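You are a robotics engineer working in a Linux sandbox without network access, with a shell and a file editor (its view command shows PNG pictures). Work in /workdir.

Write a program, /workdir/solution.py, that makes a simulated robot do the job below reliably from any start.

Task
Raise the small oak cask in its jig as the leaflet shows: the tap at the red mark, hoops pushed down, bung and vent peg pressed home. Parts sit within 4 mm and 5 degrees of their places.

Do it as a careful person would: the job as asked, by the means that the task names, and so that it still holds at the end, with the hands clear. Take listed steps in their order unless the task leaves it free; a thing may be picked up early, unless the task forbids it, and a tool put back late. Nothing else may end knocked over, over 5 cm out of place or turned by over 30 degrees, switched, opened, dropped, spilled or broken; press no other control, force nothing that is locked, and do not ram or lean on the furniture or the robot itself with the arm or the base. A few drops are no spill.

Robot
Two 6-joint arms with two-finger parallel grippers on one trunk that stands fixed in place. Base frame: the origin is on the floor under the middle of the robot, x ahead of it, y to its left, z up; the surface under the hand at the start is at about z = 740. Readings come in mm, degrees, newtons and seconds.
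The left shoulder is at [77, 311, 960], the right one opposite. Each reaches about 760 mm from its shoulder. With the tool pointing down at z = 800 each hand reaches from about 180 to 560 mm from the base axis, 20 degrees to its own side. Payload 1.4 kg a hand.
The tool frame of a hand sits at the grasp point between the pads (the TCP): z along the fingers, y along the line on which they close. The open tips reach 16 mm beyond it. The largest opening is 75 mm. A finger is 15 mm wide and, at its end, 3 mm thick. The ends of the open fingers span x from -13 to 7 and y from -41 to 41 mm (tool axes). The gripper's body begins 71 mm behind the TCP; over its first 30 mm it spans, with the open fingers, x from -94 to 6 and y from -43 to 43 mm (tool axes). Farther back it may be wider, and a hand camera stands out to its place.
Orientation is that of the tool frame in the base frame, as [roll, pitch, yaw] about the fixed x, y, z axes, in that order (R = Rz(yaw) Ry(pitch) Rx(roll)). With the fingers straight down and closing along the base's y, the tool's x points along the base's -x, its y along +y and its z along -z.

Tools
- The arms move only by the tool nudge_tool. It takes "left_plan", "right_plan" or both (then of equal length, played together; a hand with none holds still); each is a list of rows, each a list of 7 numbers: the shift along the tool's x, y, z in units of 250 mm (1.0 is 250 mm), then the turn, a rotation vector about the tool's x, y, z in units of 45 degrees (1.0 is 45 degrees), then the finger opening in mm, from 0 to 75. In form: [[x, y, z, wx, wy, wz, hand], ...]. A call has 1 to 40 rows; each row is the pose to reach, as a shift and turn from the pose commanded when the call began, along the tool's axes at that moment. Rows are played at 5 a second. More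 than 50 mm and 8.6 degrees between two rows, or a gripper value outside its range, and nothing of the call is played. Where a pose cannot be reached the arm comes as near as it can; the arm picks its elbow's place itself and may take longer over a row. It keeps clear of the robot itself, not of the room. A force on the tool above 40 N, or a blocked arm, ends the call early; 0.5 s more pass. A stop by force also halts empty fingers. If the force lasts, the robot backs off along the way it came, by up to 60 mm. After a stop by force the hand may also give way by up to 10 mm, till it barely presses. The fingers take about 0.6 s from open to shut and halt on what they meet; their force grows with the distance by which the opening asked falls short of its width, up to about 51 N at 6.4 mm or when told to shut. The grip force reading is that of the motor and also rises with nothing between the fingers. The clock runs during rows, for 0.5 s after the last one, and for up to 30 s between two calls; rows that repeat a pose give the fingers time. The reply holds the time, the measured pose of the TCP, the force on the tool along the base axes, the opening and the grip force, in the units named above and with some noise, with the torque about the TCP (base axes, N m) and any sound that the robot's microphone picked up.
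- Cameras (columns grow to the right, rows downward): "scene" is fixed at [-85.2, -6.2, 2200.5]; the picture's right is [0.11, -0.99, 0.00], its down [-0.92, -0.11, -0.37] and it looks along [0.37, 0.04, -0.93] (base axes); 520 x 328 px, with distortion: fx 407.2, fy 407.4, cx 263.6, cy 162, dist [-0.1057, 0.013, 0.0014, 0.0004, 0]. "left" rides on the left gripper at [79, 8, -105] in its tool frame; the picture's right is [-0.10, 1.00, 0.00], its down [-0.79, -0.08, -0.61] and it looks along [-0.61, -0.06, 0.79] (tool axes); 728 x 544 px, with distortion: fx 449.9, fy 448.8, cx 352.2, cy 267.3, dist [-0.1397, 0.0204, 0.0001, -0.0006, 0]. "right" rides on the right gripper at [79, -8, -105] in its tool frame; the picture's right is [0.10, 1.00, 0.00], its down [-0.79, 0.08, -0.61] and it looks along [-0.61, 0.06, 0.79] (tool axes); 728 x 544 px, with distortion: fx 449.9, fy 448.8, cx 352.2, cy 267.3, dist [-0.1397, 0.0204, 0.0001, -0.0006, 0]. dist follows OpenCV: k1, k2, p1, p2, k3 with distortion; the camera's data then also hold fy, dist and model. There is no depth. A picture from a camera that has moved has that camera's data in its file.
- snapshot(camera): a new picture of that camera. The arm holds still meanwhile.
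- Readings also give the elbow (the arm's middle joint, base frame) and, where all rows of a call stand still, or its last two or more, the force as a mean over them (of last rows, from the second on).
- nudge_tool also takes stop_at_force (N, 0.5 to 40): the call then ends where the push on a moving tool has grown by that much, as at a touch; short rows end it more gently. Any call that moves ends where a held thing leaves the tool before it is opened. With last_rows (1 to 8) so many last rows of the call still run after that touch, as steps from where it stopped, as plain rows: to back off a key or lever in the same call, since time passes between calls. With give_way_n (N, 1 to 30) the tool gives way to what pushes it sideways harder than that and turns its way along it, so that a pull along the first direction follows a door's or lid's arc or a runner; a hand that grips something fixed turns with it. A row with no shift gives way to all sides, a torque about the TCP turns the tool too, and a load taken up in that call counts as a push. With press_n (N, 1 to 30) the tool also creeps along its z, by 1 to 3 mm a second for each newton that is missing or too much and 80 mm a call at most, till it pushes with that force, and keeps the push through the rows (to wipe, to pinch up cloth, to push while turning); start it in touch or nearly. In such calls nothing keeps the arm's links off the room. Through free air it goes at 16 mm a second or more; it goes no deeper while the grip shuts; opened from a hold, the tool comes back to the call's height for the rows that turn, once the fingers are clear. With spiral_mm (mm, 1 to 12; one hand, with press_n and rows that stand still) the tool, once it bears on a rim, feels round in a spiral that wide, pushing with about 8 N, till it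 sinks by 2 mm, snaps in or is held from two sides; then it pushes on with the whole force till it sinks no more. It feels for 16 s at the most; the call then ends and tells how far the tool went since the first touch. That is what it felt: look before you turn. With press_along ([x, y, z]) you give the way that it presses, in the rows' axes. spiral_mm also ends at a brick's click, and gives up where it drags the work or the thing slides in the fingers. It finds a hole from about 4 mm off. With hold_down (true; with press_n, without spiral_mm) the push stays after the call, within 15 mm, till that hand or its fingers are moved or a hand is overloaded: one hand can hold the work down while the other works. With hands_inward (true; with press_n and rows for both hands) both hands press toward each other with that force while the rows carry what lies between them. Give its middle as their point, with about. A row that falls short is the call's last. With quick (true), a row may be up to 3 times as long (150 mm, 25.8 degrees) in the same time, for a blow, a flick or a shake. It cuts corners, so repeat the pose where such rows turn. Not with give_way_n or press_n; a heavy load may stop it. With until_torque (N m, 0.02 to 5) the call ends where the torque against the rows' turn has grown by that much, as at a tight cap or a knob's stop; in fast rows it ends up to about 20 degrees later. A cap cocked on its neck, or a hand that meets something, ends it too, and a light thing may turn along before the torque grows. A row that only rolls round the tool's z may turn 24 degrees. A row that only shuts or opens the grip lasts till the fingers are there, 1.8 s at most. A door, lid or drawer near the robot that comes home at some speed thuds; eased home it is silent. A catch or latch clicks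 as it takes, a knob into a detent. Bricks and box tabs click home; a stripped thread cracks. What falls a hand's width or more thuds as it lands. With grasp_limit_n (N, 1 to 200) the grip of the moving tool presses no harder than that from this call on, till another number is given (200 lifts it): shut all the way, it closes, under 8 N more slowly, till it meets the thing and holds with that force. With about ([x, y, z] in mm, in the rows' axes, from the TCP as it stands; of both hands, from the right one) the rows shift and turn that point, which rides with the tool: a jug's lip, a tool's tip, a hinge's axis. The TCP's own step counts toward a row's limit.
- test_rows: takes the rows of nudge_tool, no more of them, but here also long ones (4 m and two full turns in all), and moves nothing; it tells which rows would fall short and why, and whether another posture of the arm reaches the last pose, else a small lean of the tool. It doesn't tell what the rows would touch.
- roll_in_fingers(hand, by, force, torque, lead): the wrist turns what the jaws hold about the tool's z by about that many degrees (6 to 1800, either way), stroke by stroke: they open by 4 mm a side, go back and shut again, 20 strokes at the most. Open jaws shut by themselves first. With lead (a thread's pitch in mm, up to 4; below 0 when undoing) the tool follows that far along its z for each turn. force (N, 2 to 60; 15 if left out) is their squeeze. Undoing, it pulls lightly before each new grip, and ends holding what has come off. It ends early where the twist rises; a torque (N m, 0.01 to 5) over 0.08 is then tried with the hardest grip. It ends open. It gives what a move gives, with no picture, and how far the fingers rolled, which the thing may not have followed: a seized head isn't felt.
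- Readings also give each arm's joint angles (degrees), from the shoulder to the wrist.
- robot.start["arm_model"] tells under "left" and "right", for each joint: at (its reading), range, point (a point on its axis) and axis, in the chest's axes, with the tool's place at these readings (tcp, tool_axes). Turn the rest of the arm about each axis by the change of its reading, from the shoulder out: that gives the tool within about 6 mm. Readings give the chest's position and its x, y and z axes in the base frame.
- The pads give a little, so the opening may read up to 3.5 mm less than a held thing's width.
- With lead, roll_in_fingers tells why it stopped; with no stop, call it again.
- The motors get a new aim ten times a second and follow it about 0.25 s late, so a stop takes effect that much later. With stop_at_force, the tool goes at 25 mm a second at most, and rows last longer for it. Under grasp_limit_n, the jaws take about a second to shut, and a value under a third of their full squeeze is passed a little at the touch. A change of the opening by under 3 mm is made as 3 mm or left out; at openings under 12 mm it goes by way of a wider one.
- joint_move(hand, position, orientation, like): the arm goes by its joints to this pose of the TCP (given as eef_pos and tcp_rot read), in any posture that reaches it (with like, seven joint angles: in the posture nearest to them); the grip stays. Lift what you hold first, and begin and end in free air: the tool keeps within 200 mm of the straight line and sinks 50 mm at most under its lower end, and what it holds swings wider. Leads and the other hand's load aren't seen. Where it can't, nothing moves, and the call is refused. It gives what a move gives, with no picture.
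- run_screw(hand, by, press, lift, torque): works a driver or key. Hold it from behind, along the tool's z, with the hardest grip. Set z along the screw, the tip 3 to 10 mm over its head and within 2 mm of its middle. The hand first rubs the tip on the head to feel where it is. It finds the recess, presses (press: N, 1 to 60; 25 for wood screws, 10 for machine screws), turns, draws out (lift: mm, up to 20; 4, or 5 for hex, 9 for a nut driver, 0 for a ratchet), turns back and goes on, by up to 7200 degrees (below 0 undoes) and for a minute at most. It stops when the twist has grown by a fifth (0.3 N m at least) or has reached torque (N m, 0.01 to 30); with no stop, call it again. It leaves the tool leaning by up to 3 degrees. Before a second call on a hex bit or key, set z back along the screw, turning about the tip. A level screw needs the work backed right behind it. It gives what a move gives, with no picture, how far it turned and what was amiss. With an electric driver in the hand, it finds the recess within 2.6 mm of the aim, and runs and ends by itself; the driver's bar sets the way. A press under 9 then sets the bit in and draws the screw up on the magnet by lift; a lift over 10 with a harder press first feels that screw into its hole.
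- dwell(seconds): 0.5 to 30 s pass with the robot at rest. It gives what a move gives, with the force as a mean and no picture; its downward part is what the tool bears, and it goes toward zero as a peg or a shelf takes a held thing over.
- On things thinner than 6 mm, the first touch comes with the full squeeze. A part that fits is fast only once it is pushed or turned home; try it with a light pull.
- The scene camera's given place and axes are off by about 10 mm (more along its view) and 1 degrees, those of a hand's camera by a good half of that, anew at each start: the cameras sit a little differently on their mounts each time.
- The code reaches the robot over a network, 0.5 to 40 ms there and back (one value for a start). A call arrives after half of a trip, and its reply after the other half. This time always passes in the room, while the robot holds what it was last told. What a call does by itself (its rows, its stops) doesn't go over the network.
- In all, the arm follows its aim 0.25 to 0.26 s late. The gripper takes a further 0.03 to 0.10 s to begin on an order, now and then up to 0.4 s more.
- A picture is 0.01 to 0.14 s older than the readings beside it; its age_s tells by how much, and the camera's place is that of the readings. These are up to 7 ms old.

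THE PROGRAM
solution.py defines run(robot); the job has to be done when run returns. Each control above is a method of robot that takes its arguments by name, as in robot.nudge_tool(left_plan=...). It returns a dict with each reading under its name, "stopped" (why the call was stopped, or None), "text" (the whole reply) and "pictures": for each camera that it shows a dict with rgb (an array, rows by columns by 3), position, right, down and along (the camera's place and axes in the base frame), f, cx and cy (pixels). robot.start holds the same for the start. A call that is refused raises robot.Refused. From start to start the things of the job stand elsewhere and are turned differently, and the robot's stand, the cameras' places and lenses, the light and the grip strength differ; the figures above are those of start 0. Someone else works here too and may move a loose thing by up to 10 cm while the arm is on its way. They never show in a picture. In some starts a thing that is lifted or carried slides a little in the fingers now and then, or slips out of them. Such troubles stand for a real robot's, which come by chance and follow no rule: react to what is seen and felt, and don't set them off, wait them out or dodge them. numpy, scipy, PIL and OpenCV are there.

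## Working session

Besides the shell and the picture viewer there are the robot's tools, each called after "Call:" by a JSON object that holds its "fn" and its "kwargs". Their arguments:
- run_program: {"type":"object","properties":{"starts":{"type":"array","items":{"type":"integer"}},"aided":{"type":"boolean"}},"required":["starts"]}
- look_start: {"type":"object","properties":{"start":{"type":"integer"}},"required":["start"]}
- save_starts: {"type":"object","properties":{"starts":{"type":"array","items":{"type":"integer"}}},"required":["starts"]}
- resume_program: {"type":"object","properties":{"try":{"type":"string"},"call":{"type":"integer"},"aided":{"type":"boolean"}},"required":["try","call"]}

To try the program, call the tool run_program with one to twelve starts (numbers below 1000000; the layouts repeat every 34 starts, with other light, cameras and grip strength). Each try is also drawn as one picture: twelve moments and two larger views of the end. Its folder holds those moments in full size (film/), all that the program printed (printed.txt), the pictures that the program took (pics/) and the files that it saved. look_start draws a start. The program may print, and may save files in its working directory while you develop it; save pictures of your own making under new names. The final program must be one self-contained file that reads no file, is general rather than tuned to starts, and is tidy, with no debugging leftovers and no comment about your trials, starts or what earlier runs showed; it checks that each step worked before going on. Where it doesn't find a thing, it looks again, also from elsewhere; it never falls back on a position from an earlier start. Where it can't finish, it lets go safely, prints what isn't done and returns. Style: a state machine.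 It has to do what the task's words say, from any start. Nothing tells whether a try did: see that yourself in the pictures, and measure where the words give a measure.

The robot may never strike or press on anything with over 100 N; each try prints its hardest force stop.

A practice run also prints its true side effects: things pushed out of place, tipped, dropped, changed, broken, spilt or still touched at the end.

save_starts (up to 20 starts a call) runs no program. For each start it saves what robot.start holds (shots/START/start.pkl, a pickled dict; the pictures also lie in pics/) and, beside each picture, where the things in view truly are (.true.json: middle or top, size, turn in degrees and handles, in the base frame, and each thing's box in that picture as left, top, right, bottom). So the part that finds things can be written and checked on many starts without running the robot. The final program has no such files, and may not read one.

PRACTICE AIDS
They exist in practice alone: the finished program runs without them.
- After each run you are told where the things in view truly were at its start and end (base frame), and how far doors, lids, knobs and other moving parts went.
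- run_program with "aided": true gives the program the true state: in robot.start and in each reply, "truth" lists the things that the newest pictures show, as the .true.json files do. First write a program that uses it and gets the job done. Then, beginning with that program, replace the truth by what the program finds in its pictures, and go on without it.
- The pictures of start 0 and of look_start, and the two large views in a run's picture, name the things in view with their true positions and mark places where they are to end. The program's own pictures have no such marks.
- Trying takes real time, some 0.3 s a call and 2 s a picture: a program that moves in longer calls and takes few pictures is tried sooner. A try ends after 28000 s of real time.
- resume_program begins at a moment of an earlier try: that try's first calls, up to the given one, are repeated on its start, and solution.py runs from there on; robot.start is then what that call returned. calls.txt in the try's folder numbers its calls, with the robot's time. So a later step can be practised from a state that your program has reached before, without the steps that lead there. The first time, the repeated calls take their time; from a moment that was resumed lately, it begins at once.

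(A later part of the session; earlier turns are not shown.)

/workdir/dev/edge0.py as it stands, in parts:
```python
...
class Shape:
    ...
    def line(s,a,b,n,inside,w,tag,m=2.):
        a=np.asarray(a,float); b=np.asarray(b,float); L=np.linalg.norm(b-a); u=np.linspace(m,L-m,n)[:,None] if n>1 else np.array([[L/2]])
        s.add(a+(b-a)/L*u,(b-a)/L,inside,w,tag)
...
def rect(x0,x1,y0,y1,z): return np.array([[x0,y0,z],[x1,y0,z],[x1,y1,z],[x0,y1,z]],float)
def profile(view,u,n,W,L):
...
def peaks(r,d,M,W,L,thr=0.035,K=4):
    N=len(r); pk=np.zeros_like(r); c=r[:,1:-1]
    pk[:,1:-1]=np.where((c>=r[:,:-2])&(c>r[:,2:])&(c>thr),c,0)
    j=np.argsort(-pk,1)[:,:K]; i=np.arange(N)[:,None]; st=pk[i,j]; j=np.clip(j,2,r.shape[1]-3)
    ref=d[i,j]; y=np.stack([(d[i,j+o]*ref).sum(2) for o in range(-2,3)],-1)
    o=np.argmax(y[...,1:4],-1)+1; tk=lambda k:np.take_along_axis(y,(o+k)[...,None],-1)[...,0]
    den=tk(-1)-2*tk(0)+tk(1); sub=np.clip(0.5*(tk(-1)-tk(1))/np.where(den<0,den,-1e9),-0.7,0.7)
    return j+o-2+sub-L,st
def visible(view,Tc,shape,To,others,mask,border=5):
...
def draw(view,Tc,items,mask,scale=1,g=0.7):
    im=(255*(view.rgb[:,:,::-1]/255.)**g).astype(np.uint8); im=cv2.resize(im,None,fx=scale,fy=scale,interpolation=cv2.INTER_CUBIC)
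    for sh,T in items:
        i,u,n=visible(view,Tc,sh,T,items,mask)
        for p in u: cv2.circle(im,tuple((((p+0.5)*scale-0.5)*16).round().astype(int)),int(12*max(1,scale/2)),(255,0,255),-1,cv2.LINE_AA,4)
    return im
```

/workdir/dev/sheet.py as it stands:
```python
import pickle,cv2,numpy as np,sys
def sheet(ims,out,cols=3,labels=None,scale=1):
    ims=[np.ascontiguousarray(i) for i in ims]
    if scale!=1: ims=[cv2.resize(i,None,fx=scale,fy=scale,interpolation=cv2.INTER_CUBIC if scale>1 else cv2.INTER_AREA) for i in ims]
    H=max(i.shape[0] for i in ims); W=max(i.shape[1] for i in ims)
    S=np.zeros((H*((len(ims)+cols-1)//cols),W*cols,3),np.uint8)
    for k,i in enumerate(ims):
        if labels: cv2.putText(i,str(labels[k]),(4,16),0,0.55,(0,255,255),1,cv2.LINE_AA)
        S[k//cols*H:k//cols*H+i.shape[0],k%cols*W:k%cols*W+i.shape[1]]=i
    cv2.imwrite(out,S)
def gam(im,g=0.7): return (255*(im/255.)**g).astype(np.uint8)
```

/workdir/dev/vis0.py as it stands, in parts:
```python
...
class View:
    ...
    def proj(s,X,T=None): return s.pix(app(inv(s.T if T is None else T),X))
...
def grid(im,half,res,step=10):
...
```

```bash
cd /workdir; python3 - <<'EOF'
import sys; sys.path.insert(0,'dev')
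from sheet import *
np.set_printoptions(precision=2,suppress=True,linewidth=200)
O=pickle.load(open('runs/007_start0/ctl.pkl','rb'))
for k in range(37,74):
    o=O[k]; print(o[1],np.degrees(o[2]-O[k-1][2]),'err',np.degrees(o[3]-o[2]),'creep',np.degrees(o[4]-o[3]),o[6],o[8])
for st in (0,4):
  O=pickle.load(open(f'runs/007_start{st}/ctl.pkl','rb'))
  for b in range(4):
    k=np.arange(b*37+1,b*37+14)
    dq=np.degrees([O[i][3]-O[i-1][4] for i in k]); e=np.degrees([O[i][4]-O[i][2] for i in k])
    up=[e[dq[:,j]>.3,j] for j in range(6)]; dn=[e[dq[:,j]<-.3,j] for j in range(6)]
    d=np.degrees([O[i][4]-O[i][2] for i in range(b*37+31,b*37+37)])
    print(st,O[k[0]][0],'dead',np.array([(b_.mean()-a.mean())/2 for a,b_ in zip(up,dn)]),'bias',np.array([(b_.mean()+a.mean())/2 for a,b_ in zip(up,dn)]),'sd',np.array([np.r_[a-a.mean(),b_-b_.mean()].std() for a,b_ in zip(up,dn)]),'dither',d.mean(0),d.std(0))
L=pickle.load(open('runs/007_start0/log.pkl','rb'))
sheet([gam(r['pic']['rgb'][:,:,::-1],0.6) for r in L[-4:]],'pics/a.png',2)
EOF
```

```text
rand [ 26.95  36.15 -21.09 -24.93  -4.12 -32.1 ] err [-0.12 -0.69 -0.18  0.44  0.32  0.37] creep [-0.01 -0.02  0.03 -0.   -0.06 -0.09] [-0.6, 0.3, 0.3] False
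rand [-2.86 -3.82 -2.66 -0.31 -0.81  1.25] err [ 0.41  1.02  0.48  0.39  0.52 -0.31] creep [-0.02  0.01 -0.04  0.03 -0.01 -0.01] [0.3, -0.5, 0.7] False
rand [5.17 3.43 3.04 2.67 1.7  2.05] err [-0.38 -0.89 -0.06 -0.87 -0.55 -0.45] creep [ 0.13  0.06  0.    0.16  0.05 -0.05] [-1.3, 0.6, -0.4] False
rand [-1.69 -1.65 -4.28 -1.62 -2.3  -4.71] err [0.27 0.81 0.46 0.64 0.59 0.6 ] creep [-0.03  0.06 -0.44  0.07 -0.08 -0.16] [0.6, -0.2, -0.5] False
rand [-1.1   1.71  1.31  1.68  1.88  0.1 ] err [ 0.33 -0.75 -0.44 -0.47 -0.32  0.08] creep [ 0.02  0.03 -0.03  0.07  0.07 -0.03] [0.2, -0.4, 0.2] False
rand [ 2.75 -2.3   0.    0.47 -2.41  3.51] err [ 0.04  0.73  0.25 -0.55  0.72 -0.35] creep [-0.05 -0.03  0.05 -0.03 -0.17 -0.01] [1.1, -1.4, 0.0] False
rand [-4.66 -0.05 -0.38 -0.03  1.59  1.45] err [ 0.32  0.76  0.59 -0.41 -0.32 -0.27] creep [-0.02  0.01 -0.02  0.01 -0.01 -0.01] [-0.1, -0.4, -1.3] False
rand [ 2.62  1.81  1.74 -3.19  0.03 -0.2 ] err [-0.22 -0.86 -0.56  0.7  -0.19  0.  ] creep [ 0.02 -0.03  0.07 -0.04  0.01  0.02] [0.5, 0.6, 1.0] False
rand [-2.54  1.77  1.42  0.3   1.48 -3.36] err [ 0.19 -0.96 -0.16  0.25 -0.56  0.3 ] creep [-0.03 -0.01  0.02 -0.   -0.01 -0.02] [-1.1, 0.3, 0.4] False
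rand [ 1.08 -2.91 -4.45  0.8   1.98 -0.57] err [-0.27  1.37 -0.05  0.04 -0.66  0.14] creep [ 0.01 -0.02 -0.06  0.   -0.05  0.05] [0.3, -0.2, -1.3] False
rand [ 2.2  -0.37  1.16  2.47 -5.73  0.11] err [-0.18  1.22 -0.96 -0.56  0.49  0.02] creep [ 0.01 -0.02  0.05 -0.03  0.    0.  ] [1.7, -0.8, 0.1] False
rand [ 1.5  -1.08  3.84 -1.8   4.74  1.96] err [-0.25  0.94 -0.43  0.59 -0.7  -0.45] creep [-0.01  0.04 -0.04  0.06 -0.09 -0.02] [2.0, -0.7, 0.1] False
rand [-3.82  2.99 -4.94 -0.95 -2.61 -0.92] err [ 0.25 -0.63  0.44  0.68  0.43  0.26] creep [-0.    0.02 -0.09  0.08 -0.   -0.  ] [0.1, 0.0, -1.3] False
rand [-1.41 -3.23  3.21 -0.35  2.52  0.77] err [ 0.25  1.42 -1.06  0.69 -0.56 -0.19] creep [-0.    0.    0.02 -0.02 -0.    0.  ] [2.1, -0.6, 0.9] False
ramp [ 2.23  1.66 -0.37  0.67 -1.75 -0.63] err [-0.2  -0.19 -0.39  0.1   0.32  0.18] creep [ 0.   -0.06  0.09 -0.1  -0.11 -0.04] [0.9, 0.0, 1.1] False
ramp [0.25 0.25 0.25 0.25 0.25 0.25] err [-0.16 -0.52 -0.08 -0.16 -0.02 -0.14] creep [ 0.   -0.02  0.05 -0.03  0.    0.  ] [-0.1, 0.0, 0.7] False
ramp [0.25 0.25 0.25 0.25 0.25 0.25] err [-0.22 -0.66 -0.13 -0.15 -0.22 -0.26] creep [ 0.   -0.   -0.02  0.02  0.    0.  ] [-0.9, 0.0, 0.3] False
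ramp [0.25 0.25 0.25 0.25 0.25 0.25] err [-0.08 -0.74 -0.15 -0.15 -0.36 -0.39] creep [ 0.02 -0.01  0.02 -0.01  0.01  0.01] [-0.5, 0.2, 0.3] False
ramp [0.25 0.25 0.25 0.25 0.25 0.25] err [-0.08 -0.66 -0.39 -0.17 -0.37 -0.2 ] creep [0. 0. 0. 0. 0. 0.] [-1.2, 0.7, 0.2] False
ramp [0.25 0.25 0.25 0.25 0.25 0.25] err [-0.07 -0.73 -0.54 -0.34 -0.38 -0.09] creep [-0.03  0.05 -0.06  0.07 -0.1  -0.03] [0.9, 0.4, 1.2] False
ramp [0.25 0.25 0.25 0.25 0.25 0.25] err [-0.08 -0.77 -0.31 -0.2  -0.15 -0.1 ] creep [ 0.01  0.01  0.01 -0.02  0.01  0.01] [-0.2, 0.8, -0.1] False
ramp [0.25 0.25 0.25 0.25 0.25 0.25] err [-0.26 -0.9  -0.17 -0.55 -0.44 -0.4 ] creep [-0.03  0.03 -0.06  0.1  -0.09 -0.03] [-0.1, -0.2, 0.9] False
ramp [0.25 0.25 0.25 0.25 0.25 0.25] err [-0.18 -0.87 -0.06 -0.64 -0.32 -0.28] creep [ 0.02 -0.01  0.04 -0.03  0.01  0.02] [0.6, 0.3, 0.4] False
ramp [-0.25 -0.25 -0.25 -0.25 -0.25 -0.25] err [-0.02 -0.61  0.24 -0.39 -0.15 -0.03] creep [ 0.01  0.01  0.01 -0.02  0.01  0.01] [-1.5, 0.2, -0.9] False
ramp [-0.25 -0.25 -0.25 -0.25 -0.25 -0.25] err [ 0.09 -0.33  0.45 -0.13  0.08  0.19] creep [ 0.   -0.01 -0.04  0.04 -0.    0.  ] [-0.8, 0.6, -0.7] False
ramp [-0.25 -0.25 -0.25 -0.25 -0.25 -0.25] err [ 0.22 -0.01  0.24  0.17  0.21  0.36] creep [ 0.03 -0.04  0.01 -0.03  0.09  0.03] [-1.8, 0.0, 0.1] False
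ramp [-0.25 -0.25 -0.25 -0.25 -0.25 -0.25] err [0.31 0.2  0.16 0.29 0.41 0.25] creep [ 0.    0.    0.04 -0.05  0.05  0.09] [1.0, -0.3, 0.6] False
ramp [-0.25 -0.25 -0.25 -0.25 -0.25 -0.25] err [0.14 0.4  0.47 0.4  0.13 0.15] creep [-0.    0.02 -0.05  0.03 -0.   -0.  ] [-0.7, 0.5, -1.3] False
ramp [-0.25 -0.25 -0.25 -0.25 -0.25 -0.25] err [0.23 0.73 0.03 0.67 0.42 0.34] creep [-0.05 -0.04  0.01 -0.05 -0.08 -0.01] [-1.1, 0.3, 0.4] False
ramp [-0.25 -0.25 -0.25 -0.25 -0.25 -0.25] err [0.31 0.78 0.32 0.29 0.45 0.27] creep [-0.09  0.04 -0.07  0.11  0.01 -0.11] [0.6, 0.6, -0.3] False
ramp [-0.25 -0.25 -0.25 -0.25 -0.25 -0.25] err [0.21 0.99 0.03 0.32 0.39 0.34] creep [ 0.01  0.06 -0.07  0.08  0.07 -0.03] [1.0, -0.4, -0.4] False
dither [ 1.45  0.93  0.41 -0.85  1.13 -0.99] err [ 0.03  0.09  0.45  0.08 -0.08 -0.15] creep [ 0.   -0.   -0.02  0.02  0.    0.  ] [-0.2, -0.8, -1.2] False
dither [-3.14  0.92 -0.25  1.95 -1.01  1.44] err [ 0.07 -0.35  0.51 -0.15  0.05  0.04] creep [-0.08  0.03 -0.06  0.04 -0.04 -0.07] [0.2, -0.5, 0.5] False
dither [-0.17 -3.1   0.54 -0.81 -1.48  1.36] err [ 0.22  0.8  -0.12  0.34  0.02  0.12] creep [-0.11 -0.08  0.05 -0.05 -0.06  0.03] [1.2, 1.3, -0.4] False
dither [ 0.48  1.29 -2.12  0.59  0.47 -3.27] err [-0.12  0.13  0.2   0.07 -0.03 -0.06] creep [ 0.04  0.    0.02 -0.03  0.02  0.04] [0.1, 0.2, 0.2] False
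dither [-0.43 -1.34  0.19 -0.72  0.7   3.29] err [ 0.12  0.34 -0.04  0.23  0.01 -0.1 ] creep [-0.03 -0.04  0.04 -0.08 -0.07  0.02] [-0.1, 0.8, 0.0] False
dither [ 3.63  2.49  1.92  1.23  1.95 -3.74] err [ 0.1   0.29  0.19 -0.05  0.05  0.06] creep [-0.05 -0.03  0.07 -0.03 -0.03 -0.04] [1.2, -0.1, 0.0] False
0 left dead [0.19 0.49 0.56 0.75 0.43 0.28] bias [ 0.01  0.03  0.06  0.07 -0.07 -0.06] sd [0.15 0.14 0.11 0.07 0.17 0.05] dither [-0.02 -0.11  0.02  0.21 -0.02 -0.02] [0.11 0.12 0.1  0.08 0.13 0.09]
0 left dead [0.24 0.96 0.26 0.54 0.51 0.33] bias [ 0.04  0.15 -0.08  0.09 -0.02 -0.03] sd [0.08 0.22 0.34 0.2  0.14 0.1 ] dither [ 0.03  0.19  0.22  0.07 -0.03 -0.02] [0.06 0.31 0.19 0.14 0.04 0.09]
0 right dead [0.22 0.53 0.48 0.65 0.44 0.34] bias [0.1  0.06 0.07 0.01 0.06 0.09] sd [0.18 0.14 0.12 0.17 0.19 0.23] dither [0.05 0.01 0.19 0.03 0.04 0.03] [0.18 0.21 0.22 0.11 0.18 0.19]
0 right dead [0.21 0.91 0.49 0.57 0.5  0.28] bias [0.02 0.05 0.08 0.01 0.04 0.11] sd [0.09 0.19 0.24 0.3  0.14 0.09] dither [-0.02  0.17  0.13  0.08 -0.02 -0.01] [0.09 0.21 0.27 0.18 0.15 0.1 ]
4 left dead [0.11 0.56 0.46 0.48 0.37 0.27] bias [ 0.03 -0.02  0.16 -0.02  0.03  0.07] sd [0.18 0.2  0.26 0.19 0.1  0.22] dither [ 0.06  0.16 -0.07  0.15  0.11 -0.1 ] [0.06 0.16 0.2  0.2  0.07 0.07]
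4 left dead [0.24 1.01 0.44 0.32 0.53 0.21] bias [-0.02  0.25  0.02  0.03  0.02 -0.01] sd [0.15 0.23 0.3  0.18 0.18 0.17] dither [ 0.02  0.29  0.31 -0.16  0.02  0.04] [0.07 0.2  0.39 0.3  0.15 0.14]
4 right dead [0.25 0.49 0.51 0.69 0.42 0.25] bias [ 0.14 -0.05  0.17  0.02 -0.01  0.14] sd [0.16 0.18 0.28 0.19 0.15 0.19] dither [-0.01 -0.05  0.2   0.01  0.13 -0.01] [0.16 0.1  0.24 0.1  0.09 0.11]
4 right dead [0.27 0.85 0.41 0.65 0.47 0.39] bias [-0.01 -0.02  0.21 -0.05  0.04  0.05] sd [0.14 0.17 0.22 0.15 0.16 0.07] dither [-0.07  0.18  0.21 -0.02  0.01 -0.05] [0.11 0.24 0.23 0.15 0.1  0.12]
```

View /workdir/pics/a.png

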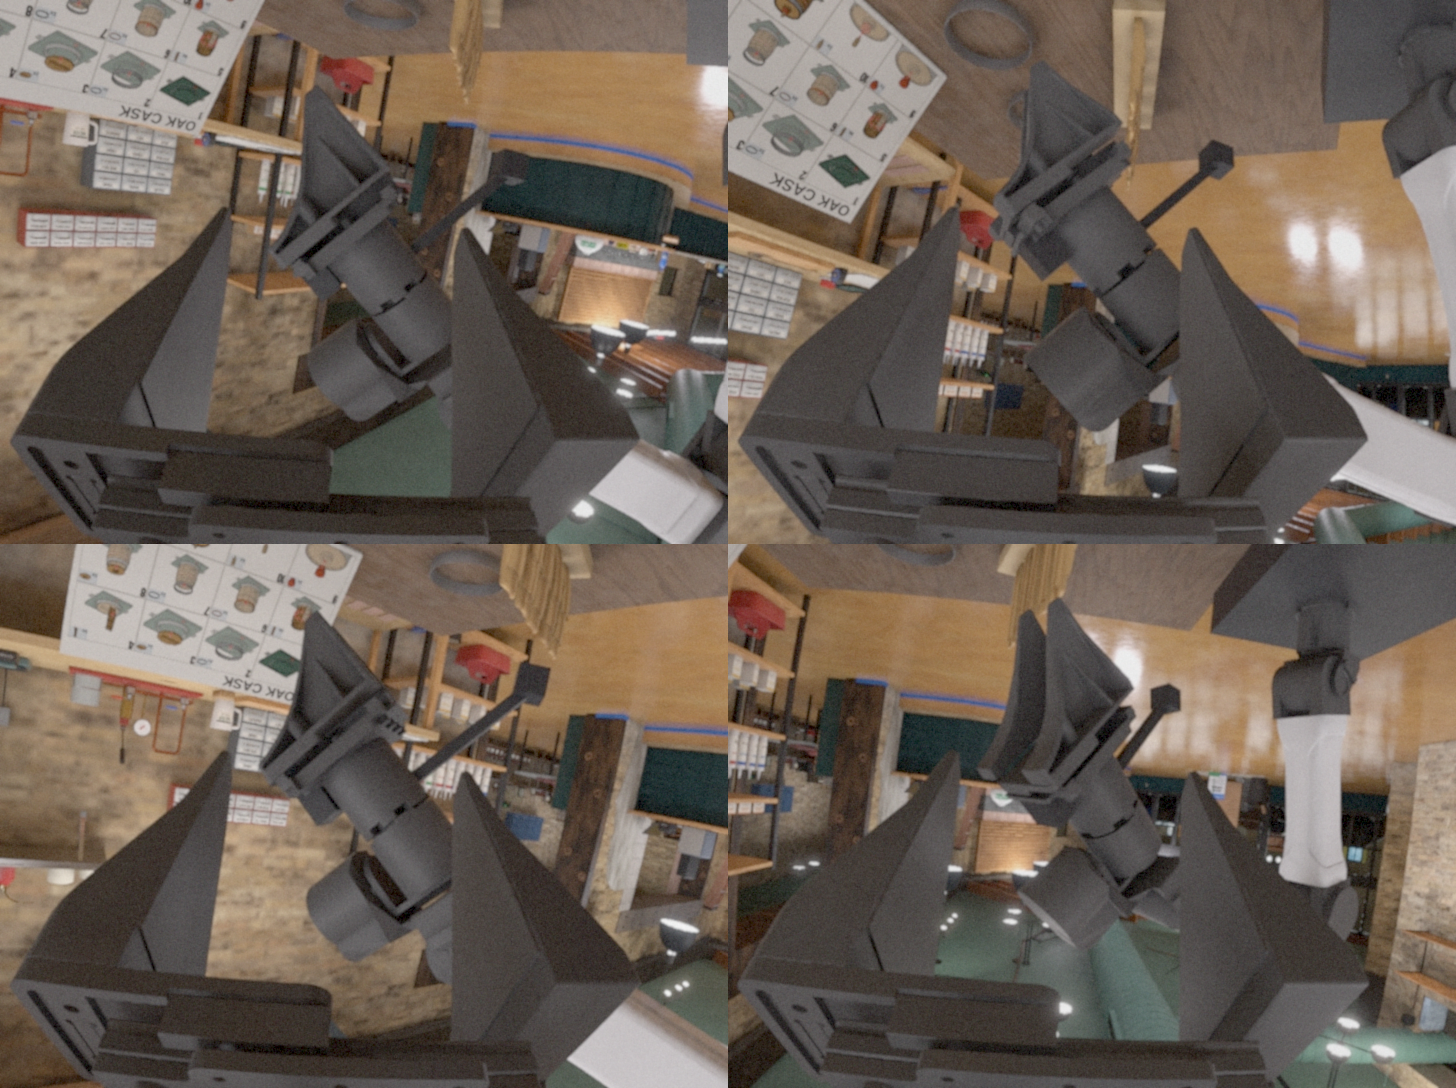

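```bash
cd /workdir; cat >> dev/shapes0.py <<'EOF'
def mount(h):
    sg=1 if h=='left' else -1
    M=np.c_[[-0.0975*sg,0.9952,0],[-0.7873,-0.0771*sg,-0.6122],[-0.6093,-0.0597*sg,0.7907]]
    return H(Rot.from_matrix(M).as_matrix(),[79.2,7.8*sg,-105])
EOF
python3 - <<'EOF'
import sys; sys.path.insert(0,'dev')
from sheet import *
from shapes0 import *
L=pickle.load(open('runs/007_start0/log.pkl','rb'))
print([(r['name'],r[r['cam']+'_width']) for r in L[:30:3]])
ims=[]
for k in (0,6,12):
    m=np.mean([r['pic']['rgb'] for r in L[k:k+3]],0).astype(np.uint8); ims.append(gam(m[180:,:,::-1],0.5))
M={'left':mount('left')@tw([-1.2,-3.8,4.9,-0.29,-0.71,1.19]),'right':mount('right')@tw([-0.17,-1.44,-2.83,-0.32,0.83,-1.03])}
R=[]
for h,k in (('left',0),('left',3),('right',15),('right',18)):
    pic=dict(L[k]['pic']); pic['rgb']=np.mean([r['pic']['rgb'] for r in L[k:k+3]],0).astype(np.uint8); v=View(pic); w=L[k][h+'_width']
    for sg in (1,-1):
        F=H(np.c_[[0,0,1],[1,0,0],[0,1,0]],[-20,sg*w/2,-30])
        R.append(grid(gam(v.rect(F,60,0.3,M[h]),0.5),60,0.3))
sheet(ims,'pics/a.png',2); sheet(R,'pics/b.png',4)
EOF
```

```text
[('finger75', 74.9), ('finger50', 49.9), ('finger25', 25.0), ('finger8', 8.1), ('finger0', 0.0), ('finger75', 74.9), ('finger50', 49.9), ('finger25', 25.0), ('finger8', 8.1), ('finger0', 0.0)]
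```

View /workdir/pics/a.png

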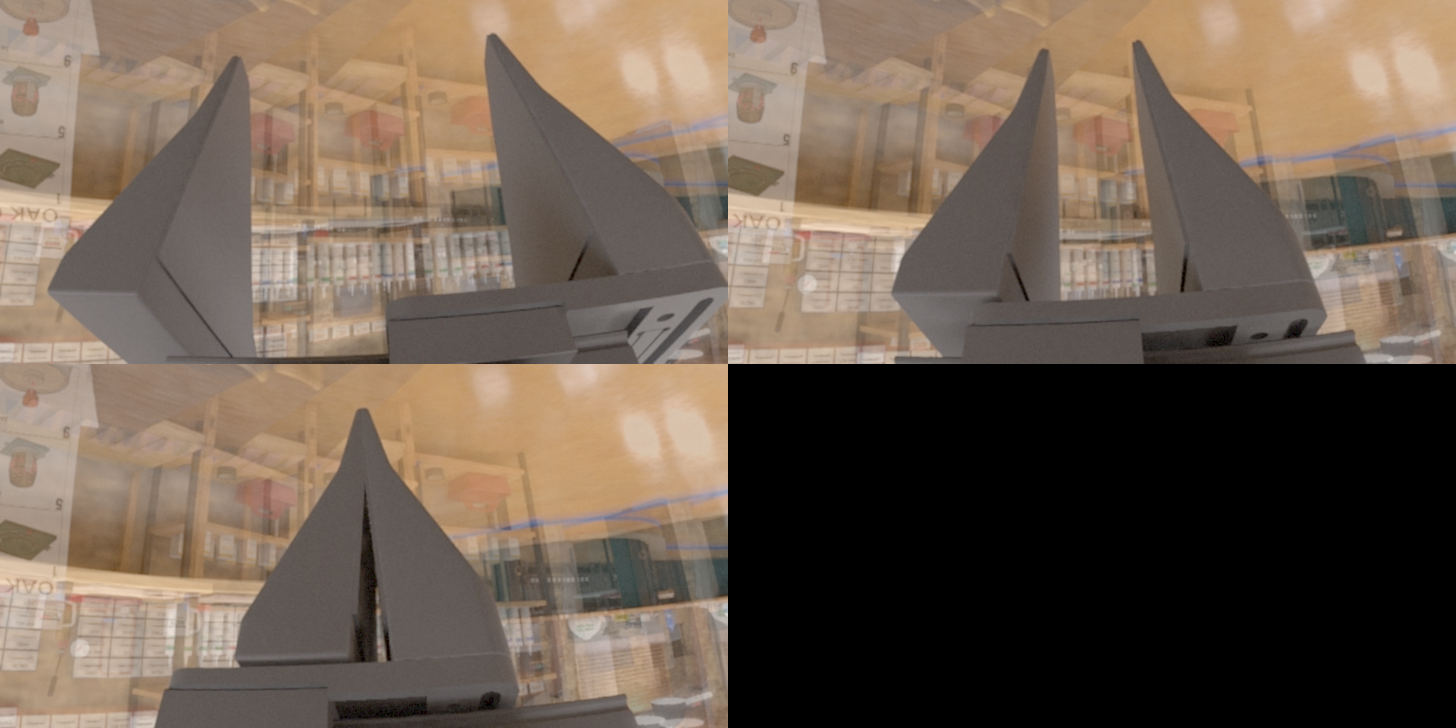

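View /workdir/pics/b.png

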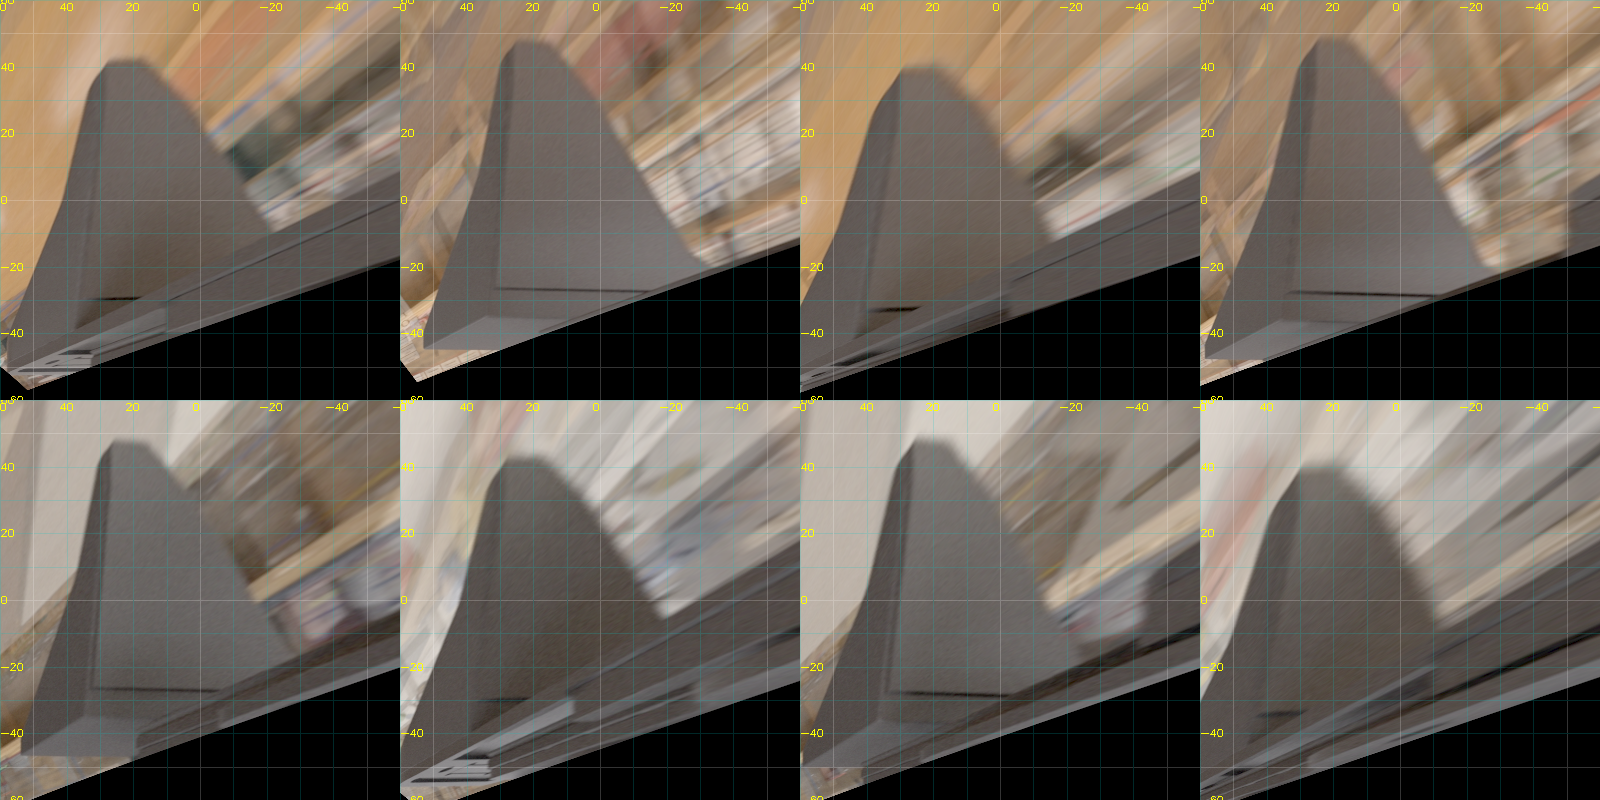

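```bash
cd /workdir; python3 - <<'EOF'
import sys; sys.path.insert(0,'dev')
from sheet import *
L=pickle.load(open('runs/006_start0/log.pkl','rb'))
def c(i,x,y,r=4): return L[i]['pic']['rgb'][y-r:y+r,100+x-r:100+x+r].reshape(-1,3).mean(0).round().astype(int).tolist()
print('table',c(15,150,30),c(20,250,200),c(44,100,60),c(23,100,80))
print('jig',c(3,270,200),c(3,420,200),c(28,250,180))
print('bottom',c(15,220,220),c(15,340,170),c(37,200,100))
print('rack',c(23,200,150),c(25,215,150),c(49,210,160),c(44,260,200), 'side',c(22,150,160))
print('stave',c(23,280,190),c(24,260,130),c(51,210,80),c(52,170,100),c(25,250,100))
print('iron',c(20,260,305,2),c(19,260,275,3),c(22,460,60,2))
print('copper',c(40,250,120,3),c(40,200,275,3))
print('bung',c(44,205,150),c(43,230,180),'peg',c(44,280,280,3),c(45,135,245,3))
print('finger',c(15,100,340),c(15,450,330),c(44,80,320))
print('mark',c(5,55,120),'tap',c(51,260,158,2))
ims=[]
for i in range(12,34):
    s=pickle.load(open(f'shots/{i}/start.pkl','rb'))
    ims.append(cv2.resize(s['pictures']['scene']['rgb'][:,:,::-1],None,fx=.75,fy=.75,interpolation=cv2.INTER_AREA))
sheet(ims,'pics/a.png',4,list(range(12,34)))
for i in range(0,34,2):
    s=pickle.load(open(f'shots/{i}/start.pkl','rb'))
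    o=[]
    for h in ('left','right'):
        a=s['pictures'][h]['rgb'].astype(np.float32); d=(a-cv2.GaussianBlur(a,(0,0),2))[10:60]
        o.append((np.median(a[10:80].reshape(-1,3),0).tolist(),(1.48*np.median(np.abs(d))).round(1).item(),(1.48*np.median(np.abs(d[...,0]-d[...,2]))).round(1).item()))
    print(i,o)
EOF
```

```text
table [100, 70, 52] [100, 73, 56] [79, 61, 51] [89, 63, 47]
jig [71, 96, 85] [56, 73, 64] [68, 91, 83]
bottom [202, 152, 97] [170, 116, 70] [157, 119, 74]
rack [169, 133, 94] [173, 134, 93] [127, 101, 73] [133, 104, 74] side [109, 81, 52]
stave [138, 91, 49] [110, 71, 37] [131, 91, 50] [78, 49, 24] [105, 68, 37]
iron [60, 51, 48] [58, 50, 47] [72, 50, 36]
copper [74, 34, 13] [67, 31, 12]
bung [192, 72, 40] [135, 45, 21] peg [158, 131, 99] [81, 62, 49]
finger [58, 52, 49] [49, 43, 41] [41, 36, 34]
mark [185, 49, 40] tap [82, 57, 19]
0 [([82.0, 59.0, 44.0], 1.7999999523162842, 1.100000023841858), ([56.0, 41.0, 32.0], 2.0, 1.2999999523162842)]
2 [([94.0, 68.0, 53.0], 1.2999999523162842, 0.8999999761581421), ([86.0, 61.0, 47.0], 0.8999999761581421, 0.699999988079071)]
4 [([95.0, 69.0, 53.0], 1.2999999523162842, 0.8999999761581421), ([90.0, 66.0, 53.0], 1.899999976158142, 1.2000000476837158)]
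6 [([90.0, 64.0, 48.0], 1.899999976158142, 1.2000000476837158), ([84.0, 61.0, 45.0], 1.2000000476837158, 0.800000011920929)]
8 [([91.0, 68.0, 53.0], 1.7000000476837158, 1.100000023841858), ([104.0, 66.0, 49.0], 1.2000000476837158, 0.8999999761581421)]
10 [([84.0, 66.0, 54.0], 1.2999999523162842, 0.800000011920929), ([101.0, 79.0, 66.0], 1.0, 0.699999988079071)]
12 [([80.0, 61.0, 49.0], 1.2000000476837158, 0.800000011920929), ([65.0, 48.0, 38.0], 1.7999999523162842, 1.2000000476837158)]
14 [([80.0, 59.0, 45.0], 2.200000047683716, 1.399999976158142), ([69.0, 55.0, 44.0], 2.4000000953674316, 1.5)]
16 [([76.0, 59.0, 47.0], 1.0, 0.699999988079071), ([79.0, 57.0, 45.0], 1.399999976158142, 0.8999999761581421)]
18 [([76.0, 52.0, 36.0], 1.0, 0.699999988079071), ([65.0, 51.0, 40.0], 2.200000047683716, 1.399999976158142)]
20 [([85.0, 61.0, 46.0], 1.100000023841858, 0.800000011920929), ([50.0, 38.0, 28.0], 1.100000023841858, 0.800000011920929)]
22 [([111.0, 83.0, 64.0], 2.0, 1.2999999523162842), ([85.0, 65.0, 52.0], 0.8999999761581421, 0.699999988079071)]
24 [([73.0, 54.0, 43.0], 1.2000000476837158, 0.800000011920929), ([75.0, 55.0, 43.0], 1.2000000476837158, 0.800000011920929)]
26 [([58.0, 43.0, 34.0], 2.0, 1.2999999523162842), ([66.0, 47.0, 38.0], 2.0999999046325684, 1.399999976158142)]
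28 [([73.0, 57.0, 45.0], 2.0, 1.2000000476837158), ([59.0, 45.0, 36.0], 1.7000000476837158, 1.100000023841858)]
30 [([75.0, 57.0, 44.0], 1.0, 0.699999988079071), ([95.0, 71.0, 57.0], 1.399999976158142, 1.0)]
32 [([85.0, 60.0, 45.0], 2.299999952316284, 1.399999976158142), ([68.0, 52.0, 41.0], 1.0, 0.699999988079071)]
```

View /workdir/pics/a.png

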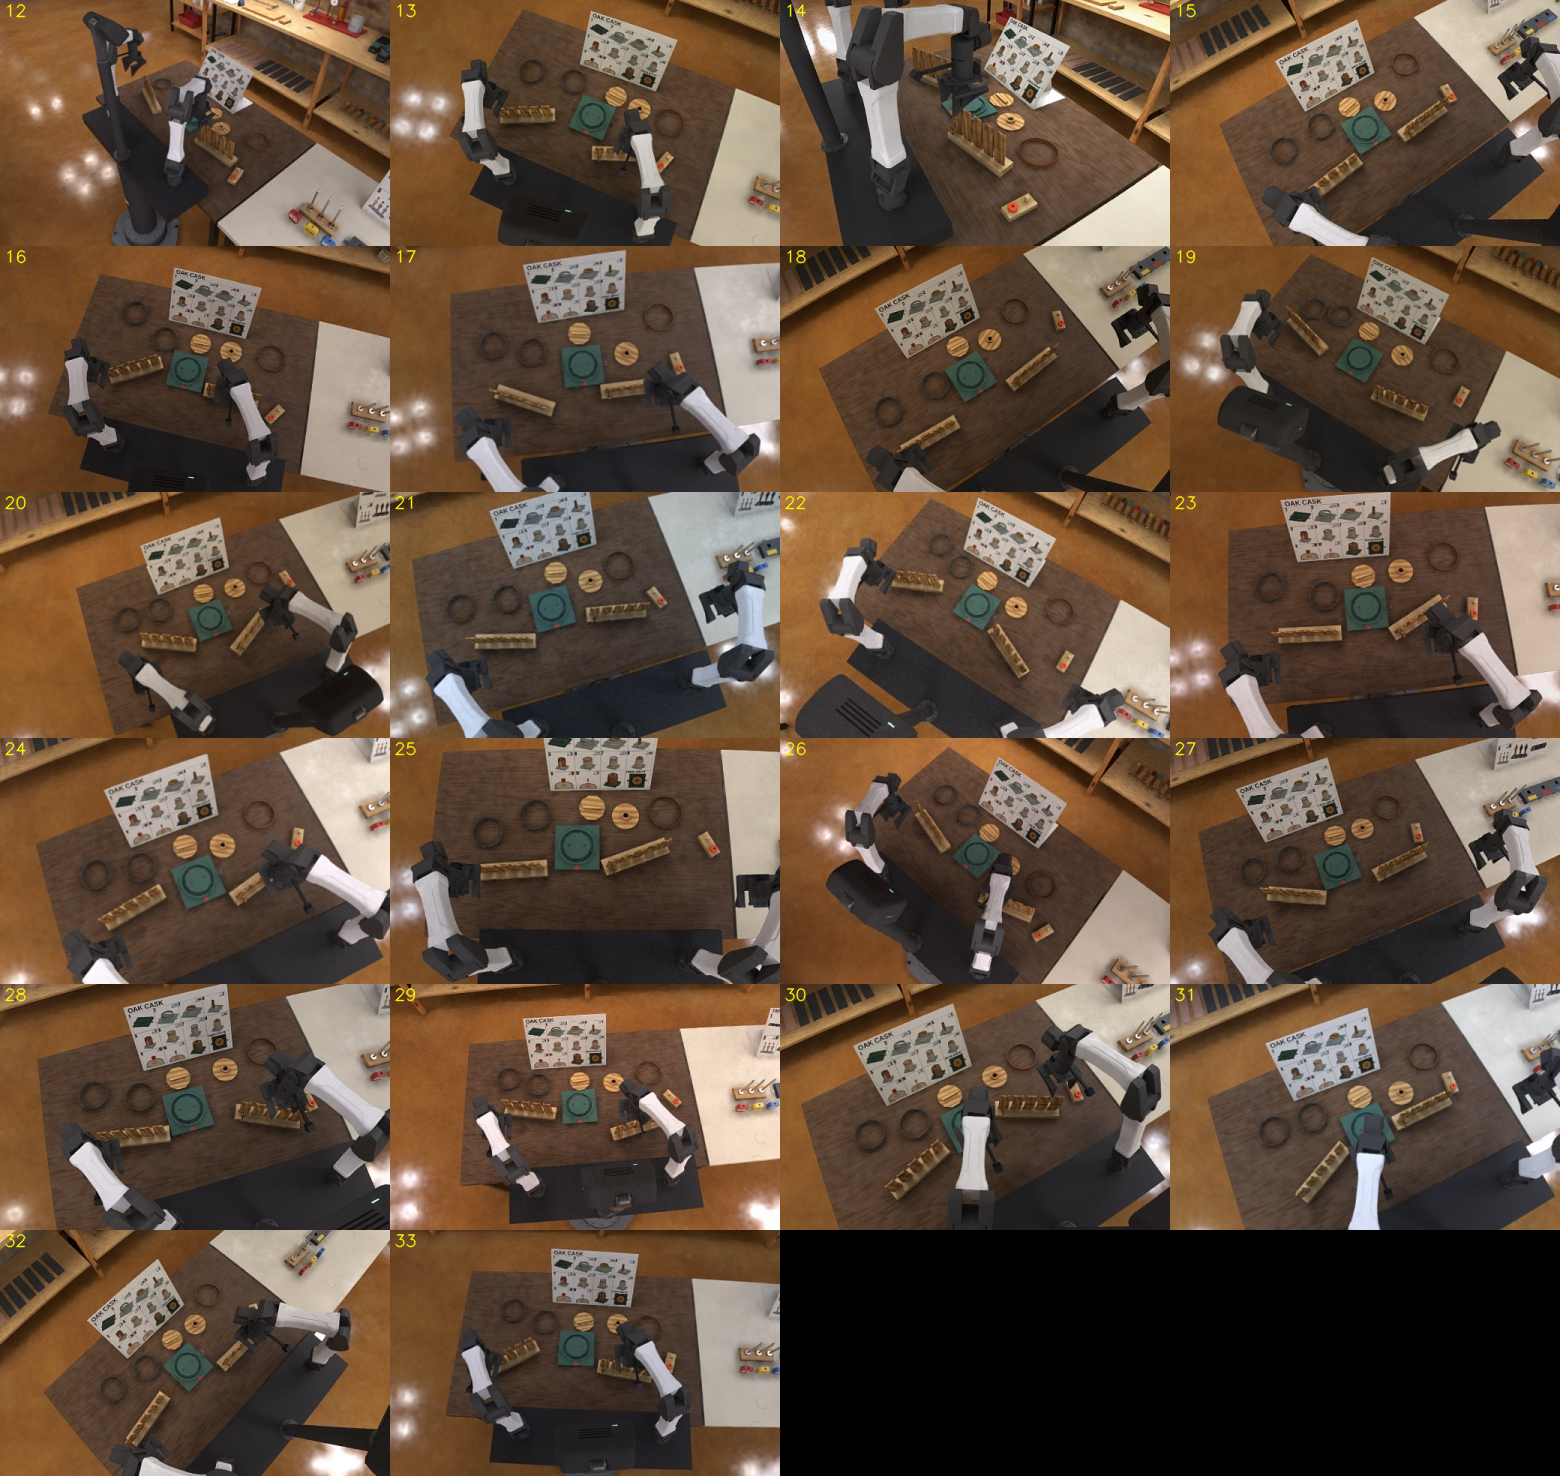

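```bash
cd /workdir; cat > dev/bafinger.py <<'EOF'
import sys; sys.path.insert(0,'dev')
from shapes0 import *
from sheet import *
from scipy.ndimage import gaussian_filter1d
np.set_printoptions(precision=2,suppress=True,linewidth=200)
OUT=np.array([[6,1.6,15.],[6,3.5,5],[6.5,7.5,-15],[7,16,-36],[8,24,-57]])
BACK=np.array([[-5,0,15.],[-13,0,6],[-23,.3,-8],[-34,1,-25],[-45,2,-42]])
TIP=np.array([[5,0,15.5],[5,1.6,15.5]])
P0=np.r_[OUT.ravel(),BACK.ravel(),15.5]
FW=np.array([-.6,-.4,0])
def edges(P,w):
    O=P[:15].reshape(5,3); B=P[15:30].reshape(5,3); s=Shape()
    for sg in (1,-1):
        m=lambda X:(X+[0,w/2,0])*[1,sg,1]
        for a,b in zip(m(O),m(O)[1:]): s.line(a,b,6,[0,-sg,0],FW,'o',1.5)
        if w>45:
            for a,b in zip(m(B),m(B)[1:]): s.line(a,b,6,[0,sg,0],FW,'b',1.5)
        s.line(*m(np.array([[5.5,0,P[30]],[5.5,1.4,P[30]]])),3,[0,0,-1],FW,'t',0.4)
    return s
cams=[]
for st in (0,4):
    L=pickle.load(open(f'runs/007_start{st}/log.pkl','rb'))
    for h,k0 in (('left',0),('right',15)):
        vs=[]
        for k in range(k0,k0+15,3):
            pic=dict(L[k]['pic']); pic['rgb']=np.mean([r['pic']['rgb'] for r in L[k:k+3]],0); vs.append((View(pic),L[k][h+'_width']))
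        cams.append((h,vs))
for i in range(34):
    if i in (0,4): continue
    s=pickle.load(open(f'shots/{i}/start.pkl','rb'))
    for h in ('left','right'): cams.append((h,[(View(s['pictures'][h]),s[h+'_width'])]))
SG=np.array([3,3,3,.6,.6,.6]); rng=np.random.default_rng(0)
def obs(v,T,sh,Lp):
    i,u,n=visible(v,T,sh,np.eye(4),[],None); k=u[:,1]<425; i,u,n=i[k],u[k],n[k]
    r,d,M=profile(v,u,n,sh.W[i],Lp); return (i,u,n,r,*peaks(r,d,M,sh.W[i],Lp))
def mix(res,st,sig):
    w=np.minimum(st/0.12,1)*np.exp(-0.5*(res/sig)**2); return w/(w.sum(1,keepdims=True)+0.15)
X=[]
for h,vs in cams:
    v,w=vs[0]; sh=edges(P0,w); x=np.zeros(6)
    for sc,bl in ((1.3,4),(.5,3),(.25,2)):
        T=mount(h)@tw(x); i,u,n,r,_,_=obs(v,T,sh,45)
        J=np.stack([((v.proj(sh.X[i],T@tw(e*.01))-u)*n).sum(1)*100 for e in np.eye(6)],1)
        Z=rng.normal(size=(20000,6))*SG*sc; r=gaussian_filter1d(np.minimum(r,.2),bl,axis=1)
        s=r[np.arange(len(u)),np.clip((Z@J.T).round().astype(int)+45,0,90)].sum(1)-0.02*(((Z+x)/SG)**2).sum(1); x=x+Z[s.argmax()]
    X.append(x)
P=P0.copy()
for Lp,sig in [(12,4)]*4+[(8,2.5)]*4+[(6,1.2)]*8:
    N=len(P)+6*len(cams); A=np.zeros((N,N)); b=np.zeros(N); Q=[]
    for c,(h,vs) in enumerate(cams):
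        T=mount(h)@tw(X[c]); cols=list(range(len(P)))+list(range(len(P)+6*c,len(P)+6*c+6))
        for v,w in vs:
            sh=edges(P,w); i,u,n,r,off,st=obs(v,T,sh,Lp)
            key=round(w/5)
            if c==0: 
                D=globals().setdefault('DD',{}); D[key]=[(edges(P+e*.01,w).X-sh.X) for e in np.eye(len(P))]
            J=np.stack([((v.proj(sh.X[i]+d[i],T)-u)*n).sum(1)*100 for d in DD[key]]+[((v.proj(sh.X[i],mount(h)@tw(X[c]+e*.01))-u)*n).sum(1)*100 for e in np.eye(6)],1)
            ww=mix(off,st,sig); s2=max(sig/2,.6)**2*3
            A[np.ix_(cols,cols)]+=(J.T*ww.sum(1))@J/s2; b[cols]+=J.T@(ww*off).sum(1)/s2
        Q.append(ww.sum(1).mean())
        k=cols[-6:]; A[k,k]+=1/SG**2; b[k]-=X[c]/SG**2
    sp=np.r_[np.tile([2,2,.5],10),2]; k=np.arange(len(P)); A[k,k]+=1/sp**2; b[k]-=(P-P0)/sp**2
    d=np.linalg.solve(A,b); P+=d[:len(P)]; X=[x+d[len(P)+6*c:][:6] for c,x in enumerate(X)]
print(P[:15].reshape(5,3),P[15:30].reshape(5,3),P[30]); X=np.array(X); print(X[:4]); print(X.mean(0),X.std(0)); print(np.array(Q))
C=np.linalg.inv(A); print(np.sqrt(np.diag(C))[31:37],np.sqrt(np.diag(C))[-6:])
ims=[]
for c in (0,1,10,25,*np.argsort(Q)[:2]):
    h,vs=cams[c]; v,w=vs[0]; ims.append(draw(v,mount(h)@tw(X[c]),[(edges(P,w),np.eye(4))],None)[170:450,40:700])
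sheet(ims,'pics/a.png',2)
EOF
python3 dev/bafinger.py
```

```text
[[  6.73   1.93  15.  ]
 [  6.37   4.06   5.02]
 [  6.73   7.01 -12.86]
 [  5.98  18.34 -37.51]
 [  7.98  23.66 -56.99]] [[ -4.62  -0.3   14.98]
 [-14.15  -0.29   5.01]
 [-25.18   0.21  -7.62]
 [-41.24   1.43 -24.87]
 [-47.78   0.6  -41.93]] 15.79187041375908
[[-3.23 -3.01  6.22 -0.23 -0.15  0.3 ]
 [ 1.69 -0.07 -1.56 -0.29  0.25 -0.08]
 [-2.92  3.54  9.95 -0.37  0.56 -0.16]
 [ 0.98  5.32 -4.68  0.32 -0.08 -0.35]]
[ 0.41 -0.03 -0.19 -0.02  0.15  0.  ] [3.08 3.34 6.53 0.31 0.31 0.32]
[0.52 0.55 0.48 0.57 0.87 0.82 0.85 0.85 0.84 0.82 0.82 0.82 0.85 0.85 0.85 0.84 0.84 0.84 0.85 0.81 0.86 0.83 0.76 0.78 0.85 0.85 0.86 0.83 0.86 0.86 0.86 0.83 0.86 0.78 0.85 0.86 0.85 0.83 0.79
 0.85 0.85 0.83 0.83 0.77 0.86 0.83 0.83 0.82 0.85 0.83 0.84 0.85 0.85 0.79 0.84 0.81 0.84 0.83 0.86 0.84 0.85 0.86 0.85 0.85 0.82 0.83 0.85 0.81]
[0.17 0.31 0.3  0.11 0.07 0.05] [0.74 0.38 0.34 0.14 0.28 0.12]
```

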